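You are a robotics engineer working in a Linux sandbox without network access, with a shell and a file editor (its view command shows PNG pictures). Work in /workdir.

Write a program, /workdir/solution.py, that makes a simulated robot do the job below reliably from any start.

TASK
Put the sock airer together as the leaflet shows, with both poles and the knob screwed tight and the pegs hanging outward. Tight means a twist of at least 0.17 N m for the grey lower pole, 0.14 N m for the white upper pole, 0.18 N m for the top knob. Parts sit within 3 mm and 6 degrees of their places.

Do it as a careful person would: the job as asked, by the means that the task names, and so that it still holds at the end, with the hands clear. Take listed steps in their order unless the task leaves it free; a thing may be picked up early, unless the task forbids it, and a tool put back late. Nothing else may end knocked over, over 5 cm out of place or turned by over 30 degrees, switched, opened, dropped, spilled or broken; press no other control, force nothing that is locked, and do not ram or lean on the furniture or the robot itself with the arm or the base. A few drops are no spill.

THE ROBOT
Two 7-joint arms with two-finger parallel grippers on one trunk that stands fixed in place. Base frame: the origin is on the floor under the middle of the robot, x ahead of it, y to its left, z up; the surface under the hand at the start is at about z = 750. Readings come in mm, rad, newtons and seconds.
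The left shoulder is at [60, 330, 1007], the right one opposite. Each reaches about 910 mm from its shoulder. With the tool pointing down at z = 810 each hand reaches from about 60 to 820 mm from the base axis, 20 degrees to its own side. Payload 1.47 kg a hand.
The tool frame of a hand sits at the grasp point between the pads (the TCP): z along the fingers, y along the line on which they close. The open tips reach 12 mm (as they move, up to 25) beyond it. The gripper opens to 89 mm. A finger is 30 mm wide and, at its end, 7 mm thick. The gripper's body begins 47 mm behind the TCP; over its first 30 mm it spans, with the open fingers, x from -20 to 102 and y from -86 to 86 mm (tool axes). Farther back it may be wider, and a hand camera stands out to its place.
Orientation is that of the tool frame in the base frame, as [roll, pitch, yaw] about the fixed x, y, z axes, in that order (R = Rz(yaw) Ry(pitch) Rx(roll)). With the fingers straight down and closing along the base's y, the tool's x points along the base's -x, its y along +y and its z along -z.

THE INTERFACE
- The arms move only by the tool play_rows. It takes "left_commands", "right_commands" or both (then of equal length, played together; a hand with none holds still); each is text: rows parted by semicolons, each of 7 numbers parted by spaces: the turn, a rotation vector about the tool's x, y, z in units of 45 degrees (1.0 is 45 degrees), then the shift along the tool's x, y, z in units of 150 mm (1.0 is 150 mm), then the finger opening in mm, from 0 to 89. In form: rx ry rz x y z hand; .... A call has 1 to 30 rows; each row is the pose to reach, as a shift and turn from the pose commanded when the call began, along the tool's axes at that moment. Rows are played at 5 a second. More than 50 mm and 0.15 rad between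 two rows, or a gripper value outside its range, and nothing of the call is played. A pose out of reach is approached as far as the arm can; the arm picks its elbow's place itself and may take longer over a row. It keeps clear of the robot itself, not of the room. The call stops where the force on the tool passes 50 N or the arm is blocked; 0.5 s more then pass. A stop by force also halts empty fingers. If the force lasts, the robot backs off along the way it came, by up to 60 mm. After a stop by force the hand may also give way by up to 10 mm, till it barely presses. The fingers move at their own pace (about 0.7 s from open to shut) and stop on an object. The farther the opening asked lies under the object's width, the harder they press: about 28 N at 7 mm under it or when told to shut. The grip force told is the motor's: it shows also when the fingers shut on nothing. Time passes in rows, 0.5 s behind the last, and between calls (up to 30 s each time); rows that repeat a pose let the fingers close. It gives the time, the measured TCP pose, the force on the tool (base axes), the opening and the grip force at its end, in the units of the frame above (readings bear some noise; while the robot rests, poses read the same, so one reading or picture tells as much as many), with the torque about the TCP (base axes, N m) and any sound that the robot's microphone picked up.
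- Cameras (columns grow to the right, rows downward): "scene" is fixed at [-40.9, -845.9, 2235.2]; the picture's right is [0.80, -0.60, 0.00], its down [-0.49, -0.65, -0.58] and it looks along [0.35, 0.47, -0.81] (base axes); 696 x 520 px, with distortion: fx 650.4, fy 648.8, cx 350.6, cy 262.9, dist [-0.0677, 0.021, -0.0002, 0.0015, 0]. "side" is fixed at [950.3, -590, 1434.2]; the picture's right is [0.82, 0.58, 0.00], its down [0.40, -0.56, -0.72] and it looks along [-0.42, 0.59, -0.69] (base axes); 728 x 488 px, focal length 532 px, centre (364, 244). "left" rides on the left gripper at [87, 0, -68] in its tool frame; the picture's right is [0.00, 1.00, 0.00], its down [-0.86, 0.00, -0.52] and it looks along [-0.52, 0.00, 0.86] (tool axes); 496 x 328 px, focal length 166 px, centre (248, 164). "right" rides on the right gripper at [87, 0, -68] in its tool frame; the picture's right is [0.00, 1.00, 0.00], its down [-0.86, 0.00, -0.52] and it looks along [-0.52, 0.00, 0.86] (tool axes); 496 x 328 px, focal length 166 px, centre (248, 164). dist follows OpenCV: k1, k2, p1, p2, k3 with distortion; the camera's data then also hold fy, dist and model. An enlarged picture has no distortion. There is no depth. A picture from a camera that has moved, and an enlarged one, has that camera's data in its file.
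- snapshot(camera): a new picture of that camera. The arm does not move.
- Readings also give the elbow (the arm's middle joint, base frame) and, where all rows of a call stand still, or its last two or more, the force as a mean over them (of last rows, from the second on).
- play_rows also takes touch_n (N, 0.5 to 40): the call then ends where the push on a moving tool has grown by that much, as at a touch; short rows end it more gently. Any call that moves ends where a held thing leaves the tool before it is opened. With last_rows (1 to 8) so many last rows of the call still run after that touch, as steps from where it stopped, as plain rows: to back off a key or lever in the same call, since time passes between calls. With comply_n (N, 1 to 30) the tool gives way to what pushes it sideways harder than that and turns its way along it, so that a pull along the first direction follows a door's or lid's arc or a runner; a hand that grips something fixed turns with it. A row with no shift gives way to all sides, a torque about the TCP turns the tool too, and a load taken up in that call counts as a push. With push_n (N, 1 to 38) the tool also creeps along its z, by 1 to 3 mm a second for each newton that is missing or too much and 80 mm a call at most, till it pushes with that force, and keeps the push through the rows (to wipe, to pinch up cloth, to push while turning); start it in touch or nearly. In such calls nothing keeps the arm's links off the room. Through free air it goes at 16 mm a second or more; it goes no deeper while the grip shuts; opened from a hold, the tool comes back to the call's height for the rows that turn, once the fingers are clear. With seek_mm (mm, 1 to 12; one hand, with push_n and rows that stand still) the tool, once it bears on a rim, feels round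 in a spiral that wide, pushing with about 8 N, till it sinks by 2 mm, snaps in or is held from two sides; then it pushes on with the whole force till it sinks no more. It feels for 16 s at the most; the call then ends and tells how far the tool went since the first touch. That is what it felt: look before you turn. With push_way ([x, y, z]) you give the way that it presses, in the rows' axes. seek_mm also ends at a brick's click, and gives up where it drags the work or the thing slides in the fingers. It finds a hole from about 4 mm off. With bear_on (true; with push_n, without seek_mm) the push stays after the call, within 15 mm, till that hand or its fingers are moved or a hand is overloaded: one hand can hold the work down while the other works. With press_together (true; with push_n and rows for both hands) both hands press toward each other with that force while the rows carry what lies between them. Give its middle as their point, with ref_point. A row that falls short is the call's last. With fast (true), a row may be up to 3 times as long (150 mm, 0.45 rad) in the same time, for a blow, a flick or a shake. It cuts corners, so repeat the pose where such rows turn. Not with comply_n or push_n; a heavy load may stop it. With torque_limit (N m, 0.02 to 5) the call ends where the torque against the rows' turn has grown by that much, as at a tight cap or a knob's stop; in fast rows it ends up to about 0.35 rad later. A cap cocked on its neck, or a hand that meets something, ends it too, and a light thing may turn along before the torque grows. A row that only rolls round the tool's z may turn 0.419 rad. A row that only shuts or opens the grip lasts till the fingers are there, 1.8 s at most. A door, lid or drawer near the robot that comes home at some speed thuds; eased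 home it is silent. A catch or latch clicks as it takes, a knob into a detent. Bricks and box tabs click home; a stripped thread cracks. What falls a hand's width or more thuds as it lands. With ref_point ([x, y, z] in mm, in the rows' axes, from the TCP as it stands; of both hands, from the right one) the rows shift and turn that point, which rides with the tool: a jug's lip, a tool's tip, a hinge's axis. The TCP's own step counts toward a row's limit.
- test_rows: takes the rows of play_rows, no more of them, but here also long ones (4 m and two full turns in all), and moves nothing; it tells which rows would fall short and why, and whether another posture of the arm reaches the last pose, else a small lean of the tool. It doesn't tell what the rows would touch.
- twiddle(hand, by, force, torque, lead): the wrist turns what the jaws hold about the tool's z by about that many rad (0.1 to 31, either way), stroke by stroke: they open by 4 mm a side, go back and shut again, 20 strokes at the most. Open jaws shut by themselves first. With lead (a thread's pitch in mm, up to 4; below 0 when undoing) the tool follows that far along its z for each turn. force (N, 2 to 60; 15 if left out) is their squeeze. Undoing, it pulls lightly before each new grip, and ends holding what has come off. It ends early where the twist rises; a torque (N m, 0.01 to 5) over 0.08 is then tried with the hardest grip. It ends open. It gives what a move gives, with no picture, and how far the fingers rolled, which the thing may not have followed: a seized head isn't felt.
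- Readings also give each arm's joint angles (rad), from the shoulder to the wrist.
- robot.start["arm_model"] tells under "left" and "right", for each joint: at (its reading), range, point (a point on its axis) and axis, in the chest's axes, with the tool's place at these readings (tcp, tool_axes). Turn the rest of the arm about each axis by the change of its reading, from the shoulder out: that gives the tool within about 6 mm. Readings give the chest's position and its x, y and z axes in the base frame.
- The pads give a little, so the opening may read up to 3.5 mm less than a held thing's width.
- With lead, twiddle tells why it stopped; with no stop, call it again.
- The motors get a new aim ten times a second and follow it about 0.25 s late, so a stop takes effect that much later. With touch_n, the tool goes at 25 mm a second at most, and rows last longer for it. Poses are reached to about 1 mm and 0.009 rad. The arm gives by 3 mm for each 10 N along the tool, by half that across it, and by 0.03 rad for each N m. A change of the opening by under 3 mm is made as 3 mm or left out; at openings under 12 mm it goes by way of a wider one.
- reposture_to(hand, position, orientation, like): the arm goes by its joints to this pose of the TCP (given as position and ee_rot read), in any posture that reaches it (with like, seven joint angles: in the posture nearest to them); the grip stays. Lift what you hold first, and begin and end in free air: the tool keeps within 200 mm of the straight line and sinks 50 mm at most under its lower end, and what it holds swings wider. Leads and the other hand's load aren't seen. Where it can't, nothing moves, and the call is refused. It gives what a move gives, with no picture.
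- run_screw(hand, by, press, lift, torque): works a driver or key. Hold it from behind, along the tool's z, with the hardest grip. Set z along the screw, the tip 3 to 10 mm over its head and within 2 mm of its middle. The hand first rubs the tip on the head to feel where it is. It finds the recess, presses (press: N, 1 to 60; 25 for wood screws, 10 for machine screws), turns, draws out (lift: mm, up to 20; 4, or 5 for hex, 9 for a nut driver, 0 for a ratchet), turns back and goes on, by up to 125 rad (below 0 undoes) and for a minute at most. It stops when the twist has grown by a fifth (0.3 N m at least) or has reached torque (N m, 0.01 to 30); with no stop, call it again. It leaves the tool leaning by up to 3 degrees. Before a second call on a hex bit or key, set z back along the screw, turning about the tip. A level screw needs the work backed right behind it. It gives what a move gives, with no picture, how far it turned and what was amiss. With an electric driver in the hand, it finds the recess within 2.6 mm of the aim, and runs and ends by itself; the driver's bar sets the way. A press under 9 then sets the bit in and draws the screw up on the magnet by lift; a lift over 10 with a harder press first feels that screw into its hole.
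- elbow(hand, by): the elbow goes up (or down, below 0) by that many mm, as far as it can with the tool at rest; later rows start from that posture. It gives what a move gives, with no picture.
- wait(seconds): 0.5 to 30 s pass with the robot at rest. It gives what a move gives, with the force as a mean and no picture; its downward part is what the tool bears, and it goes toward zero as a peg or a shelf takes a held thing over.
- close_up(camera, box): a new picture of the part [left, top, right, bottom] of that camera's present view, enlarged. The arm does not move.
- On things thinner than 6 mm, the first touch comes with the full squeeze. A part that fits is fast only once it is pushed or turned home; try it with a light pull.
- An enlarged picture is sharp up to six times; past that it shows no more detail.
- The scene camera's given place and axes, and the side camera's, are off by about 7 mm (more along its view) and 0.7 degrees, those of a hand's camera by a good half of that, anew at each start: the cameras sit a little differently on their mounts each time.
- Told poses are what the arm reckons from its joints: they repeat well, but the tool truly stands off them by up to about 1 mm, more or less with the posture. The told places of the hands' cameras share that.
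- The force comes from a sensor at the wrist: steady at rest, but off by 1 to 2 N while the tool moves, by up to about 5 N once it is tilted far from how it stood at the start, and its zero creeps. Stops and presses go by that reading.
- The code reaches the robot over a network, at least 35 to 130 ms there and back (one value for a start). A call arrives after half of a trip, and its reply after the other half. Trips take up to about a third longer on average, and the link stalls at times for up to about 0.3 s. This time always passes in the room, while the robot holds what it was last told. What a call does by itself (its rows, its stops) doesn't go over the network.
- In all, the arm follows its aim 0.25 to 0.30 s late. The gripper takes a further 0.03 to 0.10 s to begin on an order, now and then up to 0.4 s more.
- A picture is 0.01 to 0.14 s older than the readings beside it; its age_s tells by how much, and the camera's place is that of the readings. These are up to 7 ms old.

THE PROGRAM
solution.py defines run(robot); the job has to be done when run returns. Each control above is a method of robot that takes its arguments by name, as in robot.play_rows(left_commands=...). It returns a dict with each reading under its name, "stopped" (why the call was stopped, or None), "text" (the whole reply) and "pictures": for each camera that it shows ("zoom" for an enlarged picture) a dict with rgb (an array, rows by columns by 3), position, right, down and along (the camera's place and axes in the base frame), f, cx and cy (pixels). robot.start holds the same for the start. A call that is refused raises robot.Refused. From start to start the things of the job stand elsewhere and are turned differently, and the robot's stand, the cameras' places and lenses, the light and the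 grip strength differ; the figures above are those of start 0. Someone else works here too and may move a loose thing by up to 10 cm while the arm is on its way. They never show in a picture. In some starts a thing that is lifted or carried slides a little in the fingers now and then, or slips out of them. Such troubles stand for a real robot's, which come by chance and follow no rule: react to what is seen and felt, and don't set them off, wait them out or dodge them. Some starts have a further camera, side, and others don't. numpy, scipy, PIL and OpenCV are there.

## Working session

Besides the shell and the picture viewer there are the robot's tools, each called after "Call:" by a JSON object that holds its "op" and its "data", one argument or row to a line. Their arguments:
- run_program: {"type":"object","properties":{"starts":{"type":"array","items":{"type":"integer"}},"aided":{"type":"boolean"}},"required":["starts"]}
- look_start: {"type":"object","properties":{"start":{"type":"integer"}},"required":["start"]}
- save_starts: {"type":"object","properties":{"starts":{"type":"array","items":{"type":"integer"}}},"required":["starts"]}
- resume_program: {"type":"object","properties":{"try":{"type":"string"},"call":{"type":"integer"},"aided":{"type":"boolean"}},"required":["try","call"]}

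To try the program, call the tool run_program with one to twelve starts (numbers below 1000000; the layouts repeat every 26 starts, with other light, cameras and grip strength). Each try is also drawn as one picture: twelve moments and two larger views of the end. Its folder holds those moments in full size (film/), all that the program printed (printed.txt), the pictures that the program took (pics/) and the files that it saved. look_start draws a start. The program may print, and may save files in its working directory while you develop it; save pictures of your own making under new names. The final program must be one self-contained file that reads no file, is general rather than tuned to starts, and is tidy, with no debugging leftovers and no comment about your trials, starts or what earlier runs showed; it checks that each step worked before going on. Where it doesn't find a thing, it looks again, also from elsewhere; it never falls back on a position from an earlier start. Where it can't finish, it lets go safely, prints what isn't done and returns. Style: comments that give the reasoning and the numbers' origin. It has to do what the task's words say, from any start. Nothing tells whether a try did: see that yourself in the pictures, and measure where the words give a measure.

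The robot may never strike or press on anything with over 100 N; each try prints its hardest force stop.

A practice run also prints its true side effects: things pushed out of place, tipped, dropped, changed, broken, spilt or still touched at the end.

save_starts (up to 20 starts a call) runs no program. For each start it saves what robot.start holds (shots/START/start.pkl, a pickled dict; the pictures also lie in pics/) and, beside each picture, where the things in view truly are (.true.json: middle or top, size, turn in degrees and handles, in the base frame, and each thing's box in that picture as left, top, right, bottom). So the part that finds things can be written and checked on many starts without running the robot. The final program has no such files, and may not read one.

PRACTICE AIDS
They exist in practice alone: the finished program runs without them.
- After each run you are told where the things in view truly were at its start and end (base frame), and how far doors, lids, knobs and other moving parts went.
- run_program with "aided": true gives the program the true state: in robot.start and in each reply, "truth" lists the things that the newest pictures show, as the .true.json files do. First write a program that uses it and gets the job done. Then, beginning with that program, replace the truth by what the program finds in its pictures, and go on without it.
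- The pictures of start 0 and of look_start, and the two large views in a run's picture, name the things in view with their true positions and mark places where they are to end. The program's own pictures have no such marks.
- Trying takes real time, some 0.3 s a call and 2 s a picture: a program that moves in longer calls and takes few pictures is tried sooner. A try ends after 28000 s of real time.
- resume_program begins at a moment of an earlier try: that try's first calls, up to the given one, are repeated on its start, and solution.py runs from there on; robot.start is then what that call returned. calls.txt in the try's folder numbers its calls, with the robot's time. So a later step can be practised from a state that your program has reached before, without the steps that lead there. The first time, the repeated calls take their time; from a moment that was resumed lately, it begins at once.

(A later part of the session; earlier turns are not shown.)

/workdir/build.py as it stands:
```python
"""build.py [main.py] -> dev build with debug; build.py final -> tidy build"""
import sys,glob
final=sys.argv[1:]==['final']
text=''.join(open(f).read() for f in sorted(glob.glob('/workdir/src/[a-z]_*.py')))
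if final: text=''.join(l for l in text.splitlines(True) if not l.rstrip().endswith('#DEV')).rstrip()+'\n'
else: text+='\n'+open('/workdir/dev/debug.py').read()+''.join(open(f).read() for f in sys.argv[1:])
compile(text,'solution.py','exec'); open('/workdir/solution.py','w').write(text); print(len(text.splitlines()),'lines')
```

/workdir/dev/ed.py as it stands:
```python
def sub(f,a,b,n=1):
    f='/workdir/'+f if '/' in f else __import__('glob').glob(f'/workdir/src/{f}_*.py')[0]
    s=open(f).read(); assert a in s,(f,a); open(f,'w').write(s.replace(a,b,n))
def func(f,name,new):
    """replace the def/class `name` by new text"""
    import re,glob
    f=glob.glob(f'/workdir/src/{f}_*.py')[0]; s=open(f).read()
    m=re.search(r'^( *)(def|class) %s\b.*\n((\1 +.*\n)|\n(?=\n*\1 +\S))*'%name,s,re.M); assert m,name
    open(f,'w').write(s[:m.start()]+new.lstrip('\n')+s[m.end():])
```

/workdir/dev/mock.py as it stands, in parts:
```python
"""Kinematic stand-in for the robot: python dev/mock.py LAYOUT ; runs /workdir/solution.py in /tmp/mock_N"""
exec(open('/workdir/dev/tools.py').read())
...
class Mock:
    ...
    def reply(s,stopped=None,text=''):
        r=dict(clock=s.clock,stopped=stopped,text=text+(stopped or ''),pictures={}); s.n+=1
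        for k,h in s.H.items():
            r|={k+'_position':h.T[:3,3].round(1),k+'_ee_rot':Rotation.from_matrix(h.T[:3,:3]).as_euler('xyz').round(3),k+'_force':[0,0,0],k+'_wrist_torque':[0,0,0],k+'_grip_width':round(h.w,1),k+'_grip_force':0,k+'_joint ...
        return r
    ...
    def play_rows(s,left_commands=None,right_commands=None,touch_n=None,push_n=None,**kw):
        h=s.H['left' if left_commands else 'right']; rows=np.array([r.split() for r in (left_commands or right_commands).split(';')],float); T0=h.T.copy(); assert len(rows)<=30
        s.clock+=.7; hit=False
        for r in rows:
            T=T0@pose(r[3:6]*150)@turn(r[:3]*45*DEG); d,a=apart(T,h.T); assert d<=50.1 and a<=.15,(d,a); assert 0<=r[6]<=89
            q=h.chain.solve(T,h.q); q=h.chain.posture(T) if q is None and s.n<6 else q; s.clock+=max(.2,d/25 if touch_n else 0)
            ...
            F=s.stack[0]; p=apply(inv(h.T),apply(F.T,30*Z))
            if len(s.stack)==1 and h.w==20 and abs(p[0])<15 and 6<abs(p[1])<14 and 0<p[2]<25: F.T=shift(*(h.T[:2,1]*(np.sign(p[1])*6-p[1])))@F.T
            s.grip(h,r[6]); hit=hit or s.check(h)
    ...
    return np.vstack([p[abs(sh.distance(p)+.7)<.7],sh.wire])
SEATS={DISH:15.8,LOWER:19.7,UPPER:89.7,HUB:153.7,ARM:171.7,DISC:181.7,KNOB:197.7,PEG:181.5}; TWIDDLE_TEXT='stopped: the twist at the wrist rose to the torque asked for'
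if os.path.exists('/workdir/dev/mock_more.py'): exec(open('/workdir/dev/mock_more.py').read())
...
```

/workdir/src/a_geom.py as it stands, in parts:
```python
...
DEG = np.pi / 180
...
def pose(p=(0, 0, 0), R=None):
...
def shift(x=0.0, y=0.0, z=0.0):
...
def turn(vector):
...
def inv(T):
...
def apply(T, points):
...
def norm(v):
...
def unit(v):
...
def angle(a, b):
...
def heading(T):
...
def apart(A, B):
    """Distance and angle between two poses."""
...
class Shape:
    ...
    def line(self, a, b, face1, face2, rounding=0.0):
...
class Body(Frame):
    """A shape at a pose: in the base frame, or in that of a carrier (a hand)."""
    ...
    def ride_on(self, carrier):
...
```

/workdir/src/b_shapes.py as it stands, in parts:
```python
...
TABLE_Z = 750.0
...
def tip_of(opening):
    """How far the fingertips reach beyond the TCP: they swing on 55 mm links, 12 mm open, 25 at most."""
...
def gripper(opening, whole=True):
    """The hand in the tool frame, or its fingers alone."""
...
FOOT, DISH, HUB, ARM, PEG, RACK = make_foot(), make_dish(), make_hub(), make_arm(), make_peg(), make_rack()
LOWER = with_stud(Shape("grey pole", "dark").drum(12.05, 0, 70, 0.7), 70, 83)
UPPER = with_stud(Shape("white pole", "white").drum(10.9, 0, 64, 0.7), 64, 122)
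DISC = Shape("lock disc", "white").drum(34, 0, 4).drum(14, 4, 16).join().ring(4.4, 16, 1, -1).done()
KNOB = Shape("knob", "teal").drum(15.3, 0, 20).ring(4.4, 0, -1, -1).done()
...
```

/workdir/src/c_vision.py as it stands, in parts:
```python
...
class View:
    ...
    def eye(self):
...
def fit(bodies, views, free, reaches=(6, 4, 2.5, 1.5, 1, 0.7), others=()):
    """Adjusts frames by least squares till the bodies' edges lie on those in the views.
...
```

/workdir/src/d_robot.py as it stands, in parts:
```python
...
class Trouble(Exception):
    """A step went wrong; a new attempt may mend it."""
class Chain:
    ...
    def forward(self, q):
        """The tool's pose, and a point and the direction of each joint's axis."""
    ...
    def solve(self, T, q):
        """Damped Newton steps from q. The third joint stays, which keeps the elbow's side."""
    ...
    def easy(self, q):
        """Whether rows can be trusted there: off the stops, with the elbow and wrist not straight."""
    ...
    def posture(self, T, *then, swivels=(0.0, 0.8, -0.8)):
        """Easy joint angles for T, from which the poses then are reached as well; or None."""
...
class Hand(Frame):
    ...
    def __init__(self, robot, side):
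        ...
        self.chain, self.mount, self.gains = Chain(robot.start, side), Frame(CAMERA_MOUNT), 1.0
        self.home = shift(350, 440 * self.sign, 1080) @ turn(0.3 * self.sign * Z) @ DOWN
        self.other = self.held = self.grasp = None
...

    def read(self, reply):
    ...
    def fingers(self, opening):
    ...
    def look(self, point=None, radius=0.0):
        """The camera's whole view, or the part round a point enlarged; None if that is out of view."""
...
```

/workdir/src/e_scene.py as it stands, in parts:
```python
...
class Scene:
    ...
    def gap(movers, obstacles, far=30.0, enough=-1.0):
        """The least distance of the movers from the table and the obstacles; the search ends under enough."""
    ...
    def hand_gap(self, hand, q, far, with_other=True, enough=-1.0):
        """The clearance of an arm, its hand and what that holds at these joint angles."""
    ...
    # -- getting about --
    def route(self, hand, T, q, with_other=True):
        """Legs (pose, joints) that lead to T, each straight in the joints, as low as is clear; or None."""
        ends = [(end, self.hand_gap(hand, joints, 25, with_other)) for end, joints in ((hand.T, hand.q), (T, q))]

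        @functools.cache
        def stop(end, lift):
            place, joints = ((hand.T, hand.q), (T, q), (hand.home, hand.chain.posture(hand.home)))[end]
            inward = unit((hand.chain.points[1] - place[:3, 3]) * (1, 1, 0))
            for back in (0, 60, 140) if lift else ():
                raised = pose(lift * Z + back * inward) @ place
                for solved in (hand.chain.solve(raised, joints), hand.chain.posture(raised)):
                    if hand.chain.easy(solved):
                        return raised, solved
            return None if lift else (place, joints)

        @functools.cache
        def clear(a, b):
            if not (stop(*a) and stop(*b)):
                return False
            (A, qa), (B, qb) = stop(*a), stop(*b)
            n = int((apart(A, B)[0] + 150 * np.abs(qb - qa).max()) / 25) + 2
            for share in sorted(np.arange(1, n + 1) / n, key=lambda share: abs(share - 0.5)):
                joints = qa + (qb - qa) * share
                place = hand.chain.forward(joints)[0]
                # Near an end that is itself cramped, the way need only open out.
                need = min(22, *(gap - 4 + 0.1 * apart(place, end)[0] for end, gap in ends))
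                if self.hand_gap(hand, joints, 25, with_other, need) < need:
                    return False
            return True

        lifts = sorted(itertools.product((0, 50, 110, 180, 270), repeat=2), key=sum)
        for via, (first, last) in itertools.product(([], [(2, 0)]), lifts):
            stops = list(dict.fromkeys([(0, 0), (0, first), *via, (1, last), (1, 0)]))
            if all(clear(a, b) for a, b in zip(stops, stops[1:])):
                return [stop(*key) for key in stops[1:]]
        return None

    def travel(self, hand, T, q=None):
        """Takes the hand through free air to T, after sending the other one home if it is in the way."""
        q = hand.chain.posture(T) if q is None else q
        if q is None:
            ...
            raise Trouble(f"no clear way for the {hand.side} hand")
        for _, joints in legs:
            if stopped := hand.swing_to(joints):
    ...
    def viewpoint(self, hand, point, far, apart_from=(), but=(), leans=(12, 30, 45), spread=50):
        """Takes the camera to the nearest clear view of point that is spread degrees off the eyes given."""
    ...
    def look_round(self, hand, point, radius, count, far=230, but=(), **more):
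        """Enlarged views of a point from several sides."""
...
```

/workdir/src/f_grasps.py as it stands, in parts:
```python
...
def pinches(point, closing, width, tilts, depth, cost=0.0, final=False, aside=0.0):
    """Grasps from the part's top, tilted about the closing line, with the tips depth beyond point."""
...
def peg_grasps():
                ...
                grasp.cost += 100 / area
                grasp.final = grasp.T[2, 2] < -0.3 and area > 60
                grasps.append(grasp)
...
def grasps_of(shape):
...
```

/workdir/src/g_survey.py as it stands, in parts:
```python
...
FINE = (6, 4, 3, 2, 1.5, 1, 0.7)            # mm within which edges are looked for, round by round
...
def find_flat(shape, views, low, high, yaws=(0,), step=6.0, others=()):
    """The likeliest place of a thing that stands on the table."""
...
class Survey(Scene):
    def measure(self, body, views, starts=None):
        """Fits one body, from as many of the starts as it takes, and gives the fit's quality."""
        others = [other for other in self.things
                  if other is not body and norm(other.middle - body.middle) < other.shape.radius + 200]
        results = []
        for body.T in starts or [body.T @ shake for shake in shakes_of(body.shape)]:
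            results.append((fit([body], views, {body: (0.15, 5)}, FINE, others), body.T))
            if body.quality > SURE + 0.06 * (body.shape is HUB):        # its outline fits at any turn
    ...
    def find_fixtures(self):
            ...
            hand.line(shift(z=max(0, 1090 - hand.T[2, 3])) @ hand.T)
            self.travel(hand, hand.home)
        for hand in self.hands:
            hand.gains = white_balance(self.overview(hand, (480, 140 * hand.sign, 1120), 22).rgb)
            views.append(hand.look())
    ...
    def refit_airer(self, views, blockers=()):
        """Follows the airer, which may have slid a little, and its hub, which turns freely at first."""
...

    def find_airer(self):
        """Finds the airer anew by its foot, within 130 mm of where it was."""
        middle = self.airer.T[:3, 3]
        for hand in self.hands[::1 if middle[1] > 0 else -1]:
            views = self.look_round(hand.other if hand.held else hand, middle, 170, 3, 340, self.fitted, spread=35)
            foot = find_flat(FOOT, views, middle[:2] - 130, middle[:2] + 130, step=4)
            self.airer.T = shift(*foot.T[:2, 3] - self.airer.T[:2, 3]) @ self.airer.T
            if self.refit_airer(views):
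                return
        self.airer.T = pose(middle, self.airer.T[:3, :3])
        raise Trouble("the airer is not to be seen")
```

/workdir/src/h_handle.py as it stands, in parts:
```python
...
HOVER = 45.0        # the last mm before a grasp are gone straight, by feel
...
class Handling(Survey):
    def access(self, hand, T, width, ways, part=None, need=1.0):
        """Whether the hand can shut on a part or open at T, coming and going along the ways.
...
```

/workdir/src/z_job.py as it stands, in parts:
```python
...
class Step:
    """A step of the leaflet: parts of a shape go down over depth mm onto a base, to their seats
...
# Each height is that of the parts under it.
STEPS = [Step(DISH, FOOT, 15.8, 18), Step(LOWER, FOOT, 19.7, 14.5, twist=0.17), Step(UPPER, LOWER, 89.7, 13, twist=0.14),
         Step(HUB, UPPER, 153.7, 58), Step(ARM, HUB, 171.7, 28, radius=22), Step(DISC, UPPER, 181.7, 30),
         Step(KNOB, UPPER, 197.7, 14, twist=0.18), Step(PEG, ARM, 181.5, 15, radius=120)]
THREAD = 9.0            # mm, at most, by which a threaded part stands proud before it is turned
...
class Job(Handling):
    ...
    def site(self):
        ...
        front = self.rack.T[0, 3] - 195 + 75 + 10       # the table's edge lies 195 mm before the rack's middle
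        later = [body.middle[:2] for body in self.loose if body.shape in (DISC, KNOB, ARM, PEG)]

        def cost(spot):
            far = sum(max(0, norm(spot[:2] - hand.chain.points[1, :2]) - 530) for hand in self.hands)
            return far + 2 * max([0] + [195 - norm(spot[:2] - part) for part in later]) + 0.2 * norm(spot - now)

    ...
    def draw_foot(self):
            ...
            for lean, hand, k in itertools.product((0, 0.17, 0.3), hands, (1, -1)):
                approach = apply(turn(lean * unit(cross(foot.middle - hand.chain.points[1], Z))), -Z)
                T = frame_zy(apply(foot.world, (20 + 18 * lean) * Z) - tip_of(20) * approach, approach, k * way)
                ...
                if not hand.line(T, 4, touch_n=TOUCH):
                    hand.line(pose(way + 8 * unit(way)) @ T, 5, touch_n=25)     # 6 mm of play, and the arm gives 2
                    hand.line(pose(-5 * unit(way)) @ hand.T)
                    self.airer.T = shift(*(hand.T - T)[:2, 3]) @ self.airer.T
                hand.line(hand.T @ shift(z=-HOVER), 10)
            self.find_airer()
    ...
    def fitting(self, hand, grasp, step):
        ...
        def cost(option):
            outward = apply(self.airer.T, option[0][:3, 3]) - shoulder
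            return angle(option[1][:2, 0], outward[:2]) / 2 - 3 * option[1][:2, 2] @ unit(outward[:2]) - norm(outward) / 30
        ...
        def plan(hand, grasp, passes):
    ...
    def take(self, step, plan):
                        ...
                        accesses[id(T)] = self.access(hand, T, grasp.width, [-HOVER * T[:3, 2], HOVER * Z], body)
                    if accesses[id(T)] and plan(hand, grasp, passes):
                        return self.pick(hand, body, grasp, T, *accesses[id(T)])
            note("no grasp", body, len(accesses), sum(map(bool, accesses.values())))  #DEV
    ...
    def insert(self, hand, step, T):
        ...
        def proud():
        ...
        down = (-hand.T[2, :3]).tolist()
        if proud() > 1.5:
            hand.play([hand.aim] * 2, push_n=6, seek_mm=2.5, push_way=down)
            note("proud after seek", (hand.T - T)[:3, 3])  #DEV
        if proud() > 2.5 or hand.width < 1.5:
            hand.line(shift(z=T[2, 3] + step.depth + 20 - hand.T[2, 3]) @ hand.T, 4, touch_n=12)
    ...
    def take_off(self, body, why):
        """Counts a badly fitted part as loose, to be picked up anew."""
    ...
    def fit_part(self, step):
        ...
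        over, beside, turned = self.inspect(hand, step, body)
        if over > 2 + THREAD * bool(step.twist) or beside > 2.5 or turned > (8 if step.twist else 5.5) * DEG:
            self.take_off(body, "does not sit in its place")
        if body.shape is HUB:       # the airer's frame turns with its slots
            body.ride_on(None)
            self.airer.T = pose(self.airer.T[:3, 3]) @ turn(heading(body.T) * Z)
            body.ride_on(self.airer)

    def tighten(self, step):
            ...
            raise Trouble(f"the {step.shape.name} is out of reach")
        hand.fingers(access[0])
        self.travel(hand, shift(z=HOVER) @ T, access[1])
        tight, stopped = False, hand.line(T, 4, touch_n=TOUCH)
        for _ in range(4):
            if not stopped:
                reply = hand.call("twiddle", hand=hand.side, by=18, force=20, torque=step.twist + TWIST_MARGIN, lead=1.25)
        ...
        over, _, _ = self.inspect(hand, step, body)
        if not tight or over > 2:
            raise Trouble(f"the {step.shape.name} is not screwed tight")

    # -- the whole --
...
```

View /workdir/pics/a.png

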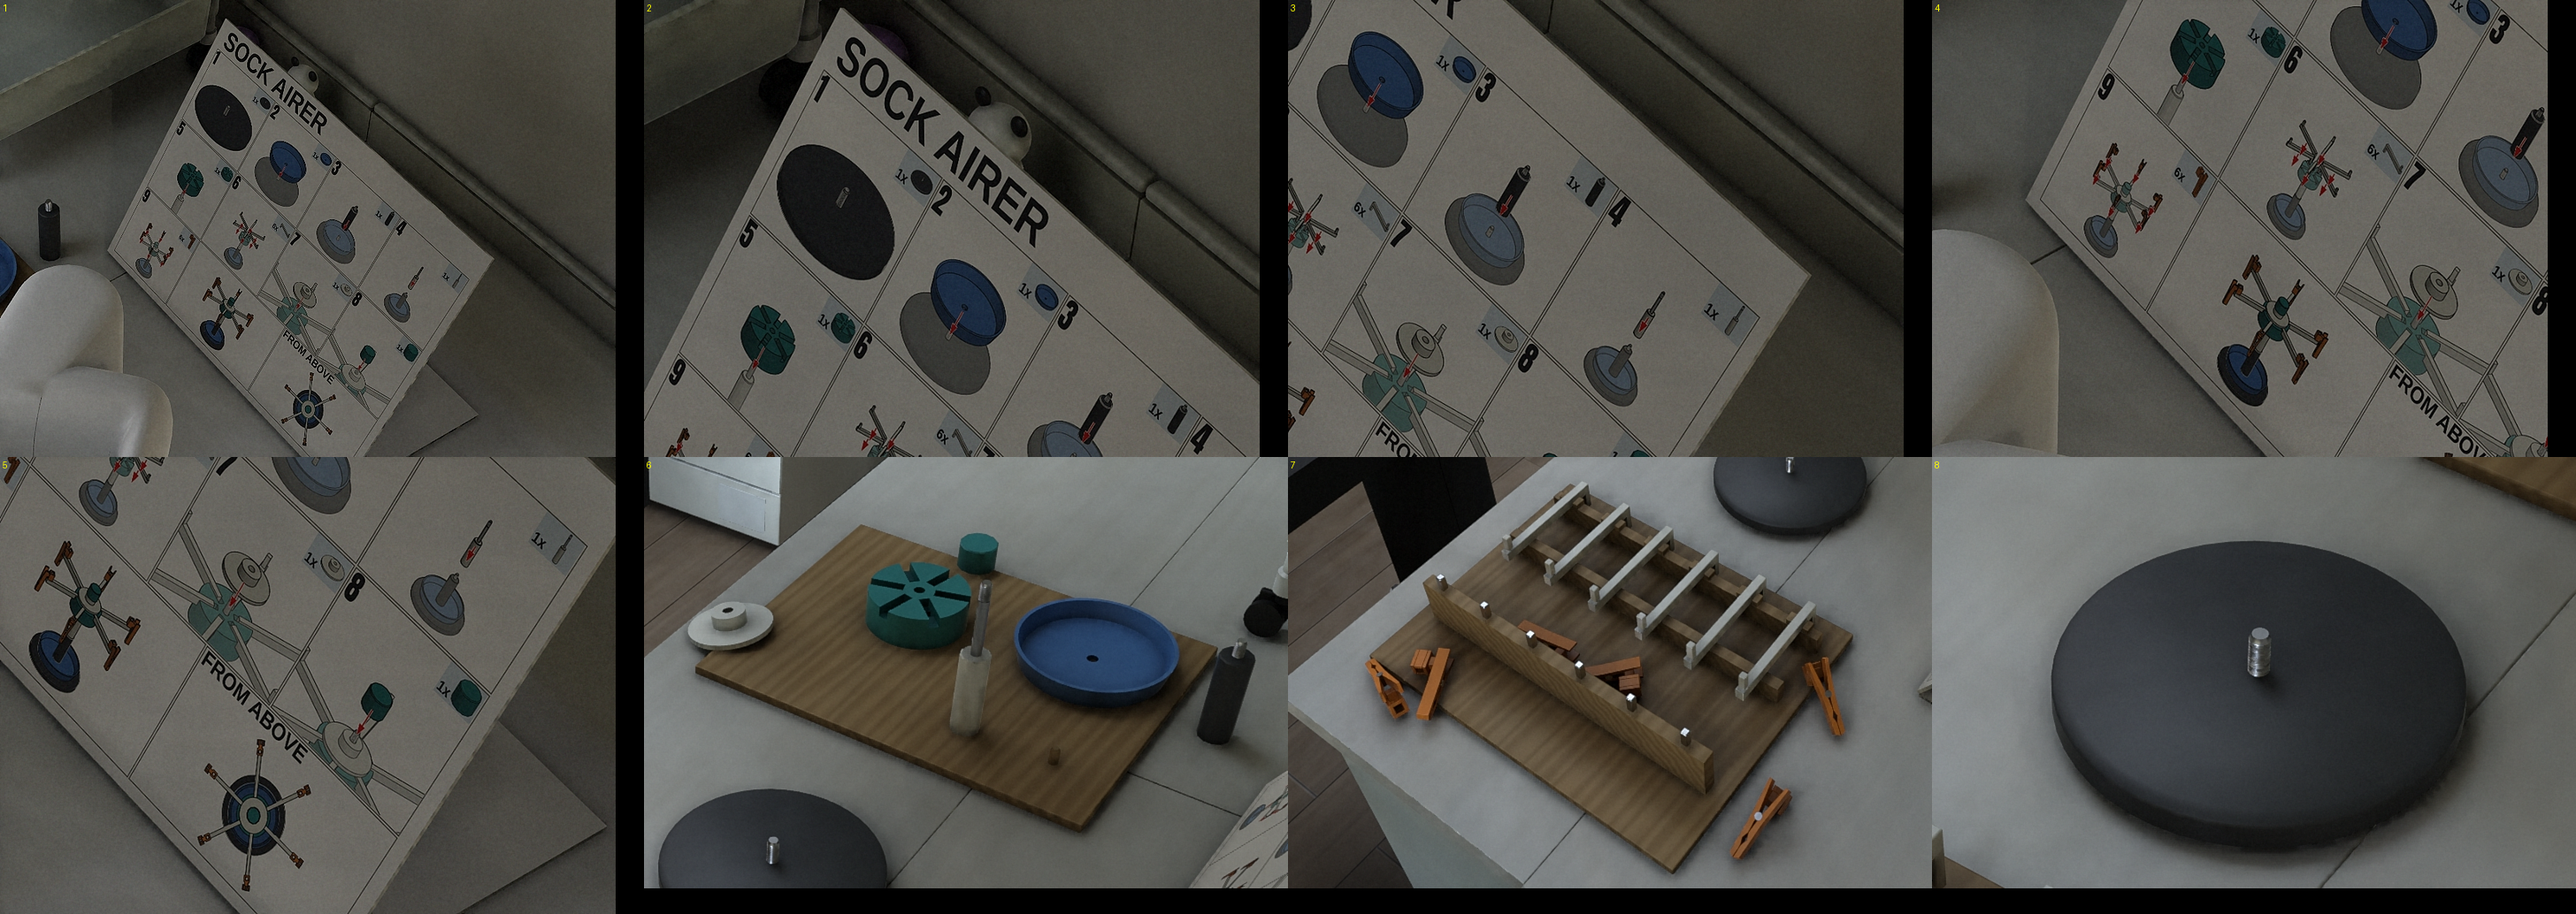

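```bash
cd /workdir && cat > /tmp/e1.py <<'E'
exec(open('/workdir/dev/ed.py').read())
sub('z','''STEPS = [Step(DISH, FOOT, 15.8, 18), Step(LOWER, FOOT, 19.7, 14.5, twist=0.17), Step(UPPER, LOWER, 89.7, 13, twist=0.14),
         Step(HUB, UPPER, 153.7, 58), Step(ARM, HUB, 171.7, 28, radius=22), Step(DISC, UPPER, 181.7, 30),
         Step(KNOB, UPPER, 197.7, 14, twist=0.18), Step(PEG, ARM, 181.5, 15, radius=120)]''',
'''STEPS = [Step(DISH, FOOT, 16, 18), Step(LOWER, FOOT, 20, 14, twist=0.17), Step(UPPER, LOWER, 90, 13, twist=0.14),
         Step(HUB, UPPER, 155, 58), Step(ARM, HUB, 175, 26, radius=22), Step(DISC, UPPER, 185, 28),
         Step(KNOB, UPPER, 201, 12, twist=0.18), Step(PEG, ARM, 185, 15, radius=120)]''')
sub('dev/mock.py','SEATS={DISH:15.8,LOWER:19.7,UPPER:89.7,HUB:153.7,ARM:171.7,DISC:181.7,KNOB:197.7,PEG:181.5}','SEATS={DISH:16,LOWER:20,UPPER:90,HUB:155,ARM:175,DISC:185,KNOB:201,PEG:185}')
sub('f','grasp.final = grasp.T[2, 2] < -0.3 and area > 60','grasp.final = bool(grasp.T[2, 2] < -0.3 and area > 60)')
sub('z','''                    hand.line(pose(way + 8 * unit(way)) @ T, 5, touch_n=25)     # 6 mm of play, and the arm gives 2
                    hand.line(pose(-5 * unit(way)) @ hand.T)
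                    self.airer.T = shift(*(hand.T - T)[:2, 3]) @ self.airer.T
''','''                    hand.line(pose(way + 14 * unit(way)) @ T, 5, touch_n=25)    # 6 mm of play, and the arm gives 8
                    if hand.force @ unit(way) < -4:                             # the foot drags with about 10 N
                        self.airer.T = shift(*(hand.T - T)[:2, 3] - 6 * unit(way)[:2]) @ self.airer.T
                    hand.line(pose(-5 * unit(way)) @ hand.T)
''')
sub('g','''    def measure(self, body, views, starts=None):
        """Fits one body, from as many of the starts as it takes, and gives the fit's quality."""
''','''    def measure(self, body, views, starts=None):
        """Fits one body, from as many of the starts as it takes, and gives the fit's quality.

        Views from a single station hardly tell depth, so there the body stays near its start.
        """
        slack = (0.15, 5) if len({view.station for view in views}) > 1 else (0.005, 0.3)
''')
sub('g','results.append((fit([body], views, {body: (0.15, 5)}, FINE, others), body.T))','results.append((fit([body], views, {body: slack}, FINE, others), body.T))')
func('g','find_airer','''
    def find_airer(self):
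        """Finds the airer anew by its foot, from high enough to clear it wherever it stands."""
        middle, far = self.airer.T[:3, 3], 320 + self.fitted[-1].middle[2] - TABLE_Z
        for span, hand in itertools.product((130, 260), self.hands[::1 if middle[1] > 0 else -1]):
            views = self.look_round(hand.other if hand.held else hand, middle, span + 40, 3, far, self.fitted,
                                    leans=(12, 30), spread=30)
            if views:
                foot = find_flat(FOOT, views, middle[:2] - span, middle[:2] + span, step=4)
                self.airer.T = shift(*foot.T[:2, 3] - self.airer.T[:2, 3]) @ self.airer.T
                if self.refit_airer(views):
                    return
        self.airer.T = pose(middle, self.airer.T[:3, :3])
        raise Trouble("the airer is not to be seen")
''')
sub('z','''            self.travel(hand, hand.home)
            self.find_airer()
            raise Trouble("the airer is not where it was")''','''            hand.line(shift(z=HOVER) @ hand.aim, 10)
            self.find_airer()
            raise Trouble("the airer is not where it was")''')
sub('z','''        if over > 2 + THREAD * bool(step.twist) or beside > 2.5 or turned > (8 if step.twist else 5.5) * DEG:
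            self.take_off(body, "does not sit in its place")
        if body.shape is HUB:       # the airer's frame turns with its slots
            body.ride_on(None)
            self.airer.T = pose(self.airer.T[:3, 3]) @ turn(heading(body.T) * Z)
            body.ride_on(self.airer)
''','''        # Till the knob clamps them, arms droop by 4 degrees, which lifts their hooks and the disc by 1.5 mm.
        if over > 3 + THREAD * bool(step.twist) or beside > 3 or turned > (5.5 if step.shape is PEG else 8) * DEG:
            self.take_off(body, "does not sit in its place")
        if body.shape is HUB:       # the airer's frame turns with its slots
            self.airer.T = pose(self.airer.T[:3, 3]) @ turn(heading(body.world) * Z)
        if len(step.seats) == 1 and not step.twist:
            body.T = seat
''')
sub('z','''        if not tight or over > 2:
            raise Trouble(f"the {step.shape.name} is not screwed tight")
''','''        if not tight or over > 2.5:
            raise Trouble(f"the {step.shape.name} is not screwed tight")
        body.T = self.seats[body]
''')
sub('z','''        if proud() > 1.5:''','''        if proud() > 2.5:''')
sub('z','''        if proud() > 2.5 or hand.width < 1.5:''','''        if proud() > 3 or hand.width < 1.5:''')
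sub('z','''        hand.fingers(access[0])
        self.travel(hand, shift(z=HOVER) @ T, access[1])
        tight,''','''        hand.fingers(access[0])
        if step.shape is KNOB:      # the arms may swing round with it
            self.travel(hand.other, hand.other.home)
        self.travel(hand, shift(z=HOVER) @ T, access[1])
        tight,''')
sub('e','''            for back in (0, 60, 140) if lift else ():
                raised = pose(lift * Z + back * inward) @ place''','''            for back in (0, 60, 140) if lift else ():
                raised = pose(lift * Z + back * inward + (lift == 30) * 90 * hand.sign * Y) @ place''')
sub('e','itertools.product((0, 50, 110, 180, 270), repeat=2), key=sum)','itertools.product((0, 50, 110, 180, 270, 30), repeat=2), key=lambda pair: sum(pair) + 100 * pair.count(30))')
sub('dev/mock.py',"k+'_force':[0,0,0]","k+'_force':getattr(h,'F',[0,0,0])")
sub('dev/mock.py',"F.T=shift(*(h.T[:2,1]*(np.sign(p[1])*6-p[1])))@F.T","F.T=shift(*(h.T[:2,1]*(np.sign(p[1])*6-p[1])))@F.T; h.F=10*h.T[:3,1]*np.sign(p[1])\n            else: h.F=[0,0,0]")
E
python /tmp/e1.py && python build.py dev/resume.py && (time python dev/mock.py 1 > /tmp/m1.txt 2>&1 &  time timeout 560 python dev/mock.py 0 2>&1 | tail -20; wait; tail /tmp/m1.txt)
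```

```text
1987 lines
Not done: no clear way for the right hand
mock 0 done: clock 667 calls 451 cpu 96
Not done: there is no getting at the lock disc
mock 1 done: clock 740 calls 503 cpu 108
real	3m1.484s
user	1m34.559s
sys	0m1.260s

real	3m55.392s
user	1m46.211s
sys	0m1.504s
```

```bash
cd /workdir && ./ev 0 "SAVED arm6" | grep -v "^.*airer \|hover\|held" | cut -c1-170 | tail -32; echo; ./ev 1 "SAVED arm6" | grep -v "^.*airer \|hover\|held\|PICK" | cut -c1-150| head -50
```

```text
[382 568 72 p104] === SAVED arm2
[382 568 72 p104] PICK right <arm [648.9 -120.4 778.] tilt0.3 yaw-90.2 q0.91> w 8 cost 0 True T([648.71 -162.32 800.06] [127.3 126.9 -0.2]) 32
[393 586 73 p106] FIT right arm [-11. -19.05 175.] T([395.39 3.36 947.27] [-176.7 -34.1 -0.5])
[403 604 77 p109] lined up 3 0.96 T([-0.56 0.03 0.71] [-0.5 0.4 -0.5]) base 0.91 T([-0.11 -0.11 -0.08] [-0.1 0.2 -0.3]) 751.35
[406 611 77 p109] proud [-0.04 0. -0.03]
[411 614 78 p111] INSPECT <arm [434.1 18.5 926.5] tilt0.3 yaw-157.8 q0.93> T([0.53 -1.1 1.29] [-0.1 0.3 0.4]) z 176.3
[411 614 78 p111] === SAVED arm1
[411 614 78 p111] PICK right <arm [698.8 -120.4 777.5] tilt1.2 yaw-90.3 q0.86> w 8 cost 0 True T([699.09 -162.21 799.63] [-127.2 -126.6 1.7]) 22
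[423 631 78 p113] FIT right arm [11. -19.05 175.] T([446.79 -37.45 946.71] [-135.7 -117.9 -0.1])
[432 642 83 p116] lined up 3 0.93 T([-0.32 0.11 0.59] [1. 0.2 0.4]) base 0.91 T([-0.45 0.06 0.37] [-0. 0.1 -0.3]) 750.15
[435 649 83 p116] proud [0.03 0.03 0.06]
[440 653 83 p118] INSPECT <arm [451.7 1.7 923.8] tilt0.9 yaw-98.4 q0.94> T([2.09 -0.2 -1.42] [0.9 -0.3 -0.2]) z 174.0
[440 653 83 p118] === SAVED lock1
[440 653 84 p118] PICK right <lock disc [407.1 239.1 755.9] tilt9.9 yaw0.5 q0.80> w 28 cost 0 True T([401.83 239.52 786.28] [-111.4 131.9 -10.7]) 52
[443 660 85 p118] no way T([447.2 -37.9 991.7] [-135.8 -116.7 1.3]) [0.64 0.05 0. 1.91 0.02 1.2 -0.79] 25 85.00 T([394.09 240.19 830.6] [-111.4 131.9 -10.7]) [1.62 0.92 -
[443 660 85 p118] TROUBLE no clear way for the right hand
[443 660 86 p118] PICK right <lock disc [407.1 239.1 755.9] tilt9.9 yaw0.5 q0.80> w 28 cost 0 True T([401.83 239.52 786.28] [-111.4 131.9 -10.7]) 52
[444 660 87 p118] no way T([447.2 -37.9 991.7] [-135.8 -116.7 1.3]) [0.64 0.05 0. 1.91 0.02 1.2 -0.79] 25 85.00 T([394.09 240.19 830.6] [-111.4 131.9 -10.7]) [1.62 0.92 -
[444 660 87 p118] TROUBLE no clear way for the right hand
[444 660 87 p118] PICK right <lock disc [407.1 239.1 755.9] tilt9.9 yaw0.5 q0.80> w 28 cost 0 True T([401.83 239.52 786.28] [-111.4 131.9 -10.7]) 52
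[445 661 89 p118] no way T([447.2 -37.9 991.7] [-135.8 -116.7 1.3]) [0.64 0.05 0. 1.91 0.02 1.2 -0.79] 25 85.00 T([394.09 240.19 830.6] [-111.4 131.9 -10.7]) [1.62 0.92 -
[445 661 89 p118] TROUBLE no clear way for the right hand
[445 661 89 p118] PICK right <lock disc [407.1 239.1 755.9] tilt9.9 yaw0.5 q0.80> w 28 cost 0 True T([401.83 239.52 786.28] [-111.4 131.9 -10.7]) 52
[446 662 91 p118] no way T([447.2 -37.9 991.7] [-135.8 -116.7 1.3]) [0.64 0.05 0. 1.91 0.02 1.2 -0.79] 25 85.00 T([394.09 240.19 830.6] [-111.4 131.9 -10.7]) [1.62 0.92 -
[446 662 91 p118] TROUBLE no clear way for the right hand
[446 662 92 p118] PICK right <lock disc [407.1 239.1 755.9] tilt9.9 yaw0.5 q0.80> w 28 cost 0 True T([401.83 239.52 786.28] [-111.4 131.9 -10.7]) 52
[447 663 93 p118] no way T([447.2 -37.9 991.7] [-135.8 -116.7 1.3]) [0.64 0.05 0. 1.91 0.02 1.2 -0.79] 25 85.00 T([394.09 240.19 830.6] [-111.4 131.9 -10.7]) [1.62 0.92 -
[447 663 93 p118] TROUBLE no clear way for the right hand
[447 663 94 p118] PICK right <lock disc [407.1 239.1 755.9] tilt9.9 yaw0.5 q0.80> w 28 cost 0 True T([401.83 239.52 786.28] [-111.4 131.9 -10.7]) 52
[448 664 96 p118] no way T([447.2 -37.9 991.7] [-135.8 -116.7 1.3]) [0.64 0.05 0. 1.91 0.02 1.2 -0.79] 25 85.00 T([394.09 240.19 830.6] [-111.4 131.9 -10.7]) [1.62 0.92 -
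[448 664 96 p118] TROUBLE no clear way for the right hand
[450 667 96 p118] END

[259 388 51 p76] === SAVED arm6
[271 404 52 p78] FIT right arm [-11. 19.05 175.] T([466.76 68.8 946.51] [119.8 -134. 0.1])
[286 430 55 p81] lined up 3 0.86 T([-0.38 0.04 0.95] [-0.4 0.3 -0.2]) base 0.91 T([-0.04 0.17 0.34] [0.1 0.1 -0.]) 751.15
[289 437 55 p81] proud [-0.02 0.02 -0.02]
[294 440 57 p83] INSPECT <arm [462.8 27.3 926.6] tilt0.2 yaw83.7 q0.85> T([1.26 0.43 0.58] [-0.2 -0. 0.]) z 176.0
[294 440 57 p83] === SAVED arm5
[305 459 57 p85] FIT right arm [22. 0. 175.] T([512.11 -34.05 947.3] [-56.1 -171. -0.4])
[316 474 60 p88] lined up 3 0.98 T([-0.4 -0.09 1.04] [-1.2 0.6 0.]) base 0.92 T([-0.03 0.04 0.56] [0.1 0. 0.3]) 750.97
[319 481 60 p88] proud [-0.01 0. 0.02]
[324 484 61 p90] INSPECT <arm [478.2 -8.7 926.7] tilt0.3 yaw-36.7 q0.94> T([0.31 0.87 0.89] [-0.2 0.2 -0.]) z 176.4
[324 484 61 p90] === SAVED arm4
[335 503 63 p92] FIT right arm [11. 19.05 175.] T([521.2 29.99 948.18] [174.4 35.6 -12.1])
[352 532 68 p95] lined up 3 0.79 T([-1.12 0.5 7.02] [0.8 8.5 -0.4]) base 0.90 T([0.11 0.5 0.53] [-0.2 0.3 0.5]) 749.79
[359 540 71 p98] lined up 3 0.49 T([1.77 -0.54 -0.87] [4.4 0.9 0.7]) base 0.70 T([0.03 0.49 0.72] [0.1 0. 0.3]) 750.22
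[362 547 71 p98] proud [-0.08 0.01 -1.5]
[367 550 72 p100] INSPECT <arm [479.3 13.4 924.7] tilt3.0 yaw22.9 q0.91> T([-0.14 -0.32 -1.27] [-2.9 -0.8 -0.5]) z 174.5
[367 550 72 p100] === SAVED arm3
[377 565 72 p102] FIT right arm [-22. 0. 175.] T([407.54 42.95 946.73] [-170.7 56.8 -0.4])
[392 589 76 p105] lined up 3 0.98 T([-0.21 0.03 0.78] [0.6 0.1 -0.]) base 0.90 T([-0.19 0.54 0.77] [0. 0.1 0.3]) 750.36
[395 596 76 p105] proud [0.01 -0.09 0.19]
[400 600 76 p107] INSPECT <arm [441.8 18.1 926.4] tilt0.3 yaw143.7 q0.93> T([0.13 -0.07 0.26] [-0.2 0.2 0.]) z 176.1
[400 600 76 p107] === SAVED arm2
[411 617 77 p109] FIT right arm [-11. -19.05 175.] T([400.57 -21.06 947.1] [-176.2 -36.5 -0.])
[423 636 81 p112] lined up 3 0.96 T([-0.2 -0.02 1.63] [0. -0. -0.2]) base 0.92 T([-0.44 0.73 0.8] [-0.1 0.1 0.3]) 750.45
[426 643 81 p112] proud [-0.08 0.04 0.09]
[431 647 81 p114] INSPECT <arm [439.3 -4.6 926.5] tilt0.1 yaw-156.2 q0.96> T([0.03 -0.19 0.27] [0.1 0.1 0.4]) z 176.1
[431 647 81 p114] === SAVED arm1
[443 664 82 p116] FIT right arm [11. -19.05 175.] T([451.96 -60.47 947.1] [-134.5 -119.4 0.1])
[454 679 87 p119] lined up 3 0.85 T([-0.45 -0. 1.32] [0.8 0. 0.4]) base 0.93 T([-0.65 0.89 0.88] [-0. 0. 0.4]) 750.29
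[457 687 87 p119] proud [-0.05 0.02 0.16]
[462 690 89 p121] INSPECT <arm [457.8 -18.3 926.3] tilt0.2 yaw-96.6 q0.97> T([0.29 0.47 0.34] [-0.2 0. -0.5]) z 176.2
[462 690 89 p121] === SAVED lock1
[462 690 90 p121] no grasp <lock disc [477.2 184.9 758.8] tilt1.3 yaw-0.0 q0.80> 194 0
[462 690 90 p121] LOST <lock disc [477.2 184.9 758.8] tilt1.3 yaw-0.0 q0.80>
[462 690 90 p121] TROUBLE there is no getting at the lock disc
[470 700 92 p124] found <lock disc [477.7 185.8 759.] tilt1.7 yaw-0.0 q0.76>
[470 700 93 p124] no grasp <lock disc [477.7 185.8 759.] tilt1.7 yaw-0.0 q0.76> 194 0
[470 700 93 p124] LOST <lock disc [477.7 185.8 759.] tilt1.7 yaw-0.0 q0.76>
[470 700 93 p124] TROUBLE there is no getting at the lock disc
[476 707 96 p127] found <lock disc [478.5 186.4 758.6] tilt1.0 yaw0.0 q0.80>
[476 707 96 p127] no grasp <lock disc [478.5 186.4 758.6] tilt1.0 yaw0.0 q0.80> 192 0
[476 707 96 p127] LOST <lock disc [478.5 186.4 758.6] tilt1.0 yaw0.0 q0.80>
[476 707 96 p127] TROUBLE there is no getting at the lock disc
[483 715 99 p130] found <lock disc [478.5 186.3 758.5] tilt0.8 yaw0.0 q0.80>
[483 715 100 p130] no grasp <lock disc [478.5 186.3 758.5] tilt0.8 yaw0.0 q0.80> 192 0
[483 715 100 p130] LOST <lock disc [478.5 186.3 758.5] tilt0.8 yaw0.0 q0.80>
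[483 715 100 p130] TROUBLE there is no getting at the lock disc
[490 723 103 p133] found <lock disc [478.5 186.3 758.6] tilt1.0 yaw0.0 q0.79>
[490 723 104 p133] no grasp <lock disc [478.5 186.3 758.6] tilt1.0 yaw0.0 q0.79> 192 0
[490 723 104 p133] LOST <lock disc [478.5 186.3 758.6] tilt1.0 yaw0.0 q0.79>
```

```bash
cd /workdir && cat > /tmp/e2.py <<'E'
exec(open('/workdir/dev/ed.py').read())
func('e','route','''
    def route(self, hand, T, q, with_other=True):
        """The joint angles at the ends of legs that lead to T, each straight in the joints; or None.

        At either end the hand rises no more than it must: straight up, slanting away from the
        airer, or out to its own side.
        """
        ends = [(end, joints, self.hand_gap(hand, joints, 25, with_other)) for end, joints in ((hand.T, hand.q), (T, q))]
        rises = [(0, 0, 0), (30, 0, 90)] + [(up, up * slant, 0) for up in (50, 110, 180, 270) for slant in (0, 0.5)]

        @functools.cache
        def stop(end, rise):
            if end is None:
                return hand.chain.posture(hand.home)
            place, joints, _ = ends[end]
            away, inward = (unit(way * (1, 1, 0)) for way in ((place - self.airer.T)[:3, 3], hand.shoulder - place[:3, 3]))
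            for back in (0, 60, 140) if any(rise) else ():
                raised = pose(rise @ np.array([Z, away, hand.sign * Y]) + back * inward) @ place
                for solved in (hand.chain.solve(raised, joints), hand.chain.posture(raised)):
                    if hand.chain.easy(solved):
                        return solved
            return None if any(rise) else joints

        @functools.cache
        def clear(a, b):
            qa, qb = stop(*a), stop(*b)
            if qa is None or qb is None:
                return False
            n = int((apart(*(hand.chain.forward(joints)[0] for joints in (qa, qb)))[0] + 150 * np.abs(qb - qa).max()) / 25) + 2
            for share in sorted(np.arange(1, n + 1) / n, key=lambda share: abs(share - 0.5)):
                joints = qa + (qb - qa) * share
                place = hand.chain.forward(joints)[0]
                # Near an end that is itself cramped, the way need only open out.
                need = min(22, *(gap - 4 + 0.1 * apart(place, end)[0] for end, _, gap in ends))
                if self.hand_gap(hand, joints, 25, with_other, need) < need:
                    return False
            return True

        pairs = sorted(itertools.product(rises, repeat=2), key=lambda pair: np.sum(np.multiply(pair, (1, 2, 1.5))))
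        for via, (first, last) in itertools.product(([], [(None, None)]), pairs):
            stops = list(dict.fromkeys([(0, rises[0]), (0, first), *via, (1, last), (1, rises[0])]))
            if all(clear(a, b) for a, b in sorted(zip(stops, stops[1:]), key=lambda leg: leg[0][0] != leg[1][0])):
                return [stop(*key) for key in stops[1:]]
        return None
''')
sub('e','for _, joints in legs:','for joints in legs:')
sub('d','''        self.home = shift(''','''        self.shoulder = self.chain.points[1]
        self.home = shift(''')
import re,glob
for f in glob.glob('/workdir/src/[h-z]_*.py'):
    s=open(f).read(); open(f,'w').write(s.replace('hand.chain.points[1, :2]','hand.shoulder[:2]').replace('hand.chain.points[1]','hand.shoulder'))
sub('z','''        shoulder = hand.shoulder
''','')
sub('z','option[0][:3, 3]) - shoulder','option[0][:3, 3]) - hand.shoulder')
sub('z','if body.shape in (DISC, KNOB, ARM, PEG)]','if body.shape in (DISC, KNOB, PEG)]')
sub('z','[195 - norm(spot[:2] - part)','[210 - norm(spot[:2] - part)')
sub('z','''                    if accesses[id(T)] and plan(hand, grasp, passes):
                        return''','''                    if (accesses[id(T)] and plan(hand, grasp, passes)
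                            and self.route(hand, T @ shift(z=-HOVER), accesses[id(T)][1], False)):
                        return''')
func('e','look_round','''
    def look_round(self, hand, point, radius, count, far=230, but=(), seen=(), **more):
        """Enlarged views of a point from several sides, other than those that it has been seen from."""
        views = []
        for _ in range(count):
            if self.viewpoint(hand, point, far, [view.eye for view in (*seen, *views)], but, **more):
                views += filter(None, [hand.look(point, radius)])
        return views
''')
E
python /tmp/e2.py && python build.py dev/resume.py && cat > /tmp/t1.py <<'E'
exec(open('/workdir/dev/st.py').read())
for sh in (DISC,KNOB,HUB,LOWER,UPPER,ARM,DISH):
    for g in grasps_of(sh)[::2]:
        gaps=[min(Body(gripper(min(89,round(g.width+2*sp))),g.T@shift(z=-b)).gap(Body(sh,np.eye(4))) for b in (0,10,25)) for sp in (12,7,4,0)]
        print(sh.name,'tilt %.0f'%(angle(g.T[:3,2],-Z)/DEG),g.width,g.cost,g.final,np.round(gaps,1),'low %.1f'%Body(gripper(round(g.width)),g.T).lowest)
E
python /tmp/t1.py
```

```text
1995 lines
lock disc tilt 0 28 0 True [4.5 3.1 2.5 0.5] low 6.0
lock disc tilt 20 28 1 True [-0.5 -1.3 -1.9 -1.7] low 0.1
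lock disc tilt 40 28 1 True [-2.6 -2.6 -1.8 -1.8] low -7.0
lock disc tilt 180 68 1 False [10.8  7.3  4.3  0.3] low -161.1
knob tilt 0 30.4 0 True [12.2  7.2  4.2  0.2] low 5.0
knob tilt 20 30.4 0.5 True [12.2  7.2  4.2  0.2] low -0.9
knob tilt 40 30.4 0.5 True [12.2  7.2  4.2  0.2] low -7.3
knob tilt 90 30.4 1 False [12.2  7.2  4.2  0.2] low -43.0
knob tilt 180 30.4 1 False [12.2  7.2  4.2  0.2] low -166.7
knob tilt 0 30.4 1 True [12.2  7.2  4.2  0.2] low 12.0
hub tilt 0 80 0 True [4.8 4.8 4.3 0.3] low 10.0
hub tilt 20 80 0.5 True [4.8 4.8 4.3 0.3] low 7.0
hub tilt 40 80 0.5 True [4.8 4.8 4.3 0.3] low 3.6
hub tilt 135 80 1 False [4.8 4.8 4.3 0.3] low -138.4
hub tilt 180 80 1 False [4.8 4.8 4.3 0.3] low -151.5
hub tilt 90 28 2 False [12.  7.  4. -0.] low -49.1
grey pole tilt 0 24 0 True [12.4  7.4  4.4  0.4] low 42.0
grey pole tilt 25 24 0 True [12.4  7.4  4.4  0.4] low 34.4
grey pole tilt 45 24 0 True [12.4  7.4  4.4  0.4] low 32.2
grey pole tilt 70 24 0.5 True [12.4  7.4  4.4  0.4] low 29.5
grey pole tilt 90 24 0.5 True [12.4  7.4  4.4  0.4] low -8.0
grey pole tilt 90 24 0.5 False [12.4  7.4  4.4  0.4] low -44.0
grey pole tilt 115 24 0.5 False [12.4  7.4  4.4  0.4] low -104.7
white pole tilt 0 22 0 True [4.1 4.1 4.1 0.5] low 53.0
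white pole tilt 45 22 0 True [12.5  7.5  4.5  0.5] low 27.6
white pole tilt 70 22 0.5 True [12.5  7.5  4.5  0.5] low 23.8
white pole tilt 90 22 0.5 True [12.5  7.5  4.5  0.5] low -14.0
white pole tilt 90 22 0.5 False [12.5  7.5  4.5  0.5] low -44.0
white pole tilt 115 22 0.5 False [12.5  7.5  4.5  0.5] low -105.2
arm tilt 0 8 0 True [12.  7.  4.  0.] low -3.0
arm tilt 20 8 0.3 True [12.  7.  4.  0.] low -8.0
arm tilt 20 8 0.3 True [12.  7.  4.  0.] low -8.0
arm tilt 35 8 0.3 True [12.  7.  4.  0.] low -10.7
arm tilt 35 8 0.3 True [12.  7.  4.  0.] low -10.7
arm tilt 0 8 1 True [12.  7.  4.  0.] low -3.0
arm tilt 25 8 1 True [12.  7.  4.  0.] low -9.0
arm tilt 25 8 1 True [12.  7.  4.  0.] low -9.0
arm tilt 90 9.8 2 False [2.  2.  2.  0.1] low -50.0
arm tilt 90 9.8 2 False [2.  2.  2.  0.1] low -50.0
arm tilt 90 9.8 2 False [2.1 2.1 2.1 0.1] low -50.0
arm tilt 90 9.8 2 False [2.1 2.1 2.1 0.1] low -50.0
dish tilt 14 3 0 True [ 7.3  4.5  2.3 -1. ] low 5.4
dish tilt 24 3 1 True [ 7.   4.5  2.  -1.6] low 5.3
dish tilt 24 3 1 True [ 7.   4.5  2.  -1.6] low 5.3
```

```bash
cd /workdir && cat > /tmp/t1.py <<'E'
exec(open('/workdir/dev/st.py').read())
for sh,w,z,top in ((DISC,28,11,16),(KNOB,30.4,12,20)):
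  for tilt in (10,20,35):
    for aside,depth in ((9,2.5),(9,1.5),(11,2),(8,4),(8,3)):
        g=pinches(z*Z,Y,w,[tilt],depth,1,True,aside)[0]
        line=np.outer(np.arange(0,top,.25),Z); x,_,zz=apply(inv(g.T),line).T; c=line[(abs(x)<14.5)&(zz<tip_of(w)-1)][:,2]
        gaps=[min(Body(gripper(min(89,round(g.width+2*sp))),g.T@shift(z=-b)).gap(Body(sh,np.eye(4))) for b in (0,10,25)) for sp in (12,7,4)]
        print(sh.name,tilt,aside,depth,np.round(gaps,1),'low %.1f'%Body(gripper(round(g.width)),g.T).lowest,'contact',c.min() if len(c) else None,c.max() if len(c) else None)
E
python /tmp/t1.py
```

```text
lock disc 10 9 2.5 [5.1 4.4 3.8] low 7.3 contact 9.5 15.75
lock disc 10 9 1.5 [6.1 4.7 4.5] low 8.3 contact 10.5 15.75
lock disc 10 11 2 [6.1 5.2 4.5] low 8.2 contact 10.0 15.75
lock disc 10 8 4 [3.6 2.8 2.2] low 5.7 contact 8.0 15.75
lock disc 10 8 3 [4.6 3.7 3.2] low 6.7 contact 9.0 15.75
lock disc 20 9 2.5 [4.  3.3 2.7] low 6.3 contact 9.5 15.75
lock disc 20 9 1.5 [4.9 4.2 3.7] low 7.2 contact 10.5 15.75
lock disc 20 11 2 [4.5 4.4 3.9] low 7.4 contact 10.0 15.75
lock disc 20 8 4 [2.5 1.5 1. ] low 4.5 contact 8.0 15.75
lock disc 20 8 3 [3.5 2.5 1.9] low 5.4 contact 9.0 15.75
lock disc 35 9 2.5 [3.  1.8 1.4] low 4.9 contact 9.25 15.75
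lock disc 35 9 1.5 [3.  2.7 2.2] low 5.8 contact 10.5 15.75
lock disc 35 11 2 [3.7 3.4 2.9] low 6.5 contact 10.0 15.75
lock disc 35 8 4 [ 1.2  0.  -0.4] low 3.1 contact 7.5 15.75
lock disc 35 8 3 [2.  0.9 0.4] low 4.0 contact 8.75 15.75
knob 10 9 2.5 [12.2  7.2  4.2] low 8.3 contact 10.5 19.75
knob 10 9 1.5 [12.2  7.2  4.2] low 9.3 contact 11.5 19.75
knob 10 11 2 [12.2  7.2  4.2] low 9.1 contact 11.0 19.75
knob 10 8 4 [12.2  7.2  4.2] low 6.6 contact 9.0 19.75
knob 10 8 3 [12.2  7.2  4.2] low 7.6 contact 10.0 19.75
knob 20 9 2.5 [12.2  7.2  4.2] low 7.2 contact 10.5 19.75
knob 20 9 1.5 [12.2  7.2  4.2] low 8.2 contact 11.5 19.75
knob 20 11 2 [12.2  7.2  4.2] low 8.4 contact 11.0 19.75
knob 20 8 4 [12.2  7.2  4.2] low 5.5 contact 9.0 19.75
knob 20 8 3 [12.2  7.2  4.2] low 6.4 contact 10.0 19.75
knob 35 9 2.5 [12.2  7.2  4.2] low 5.9 contact 10.25 19.75
knob 35 9 1.5 [12.2  7.2  4.2] low 6.7 contact 11.5 19.75
knob 35 11 2 [12.2  7.2  4.2] low 7.5 contact 11.0 19.75
knob 35 8 4 [12.2  7.2  4.2] low 4.1 contact 8.5 19.75
knob 35 8 3 [12.2  7.2  4.2] low 4.9 contact 9.75 19.75
```

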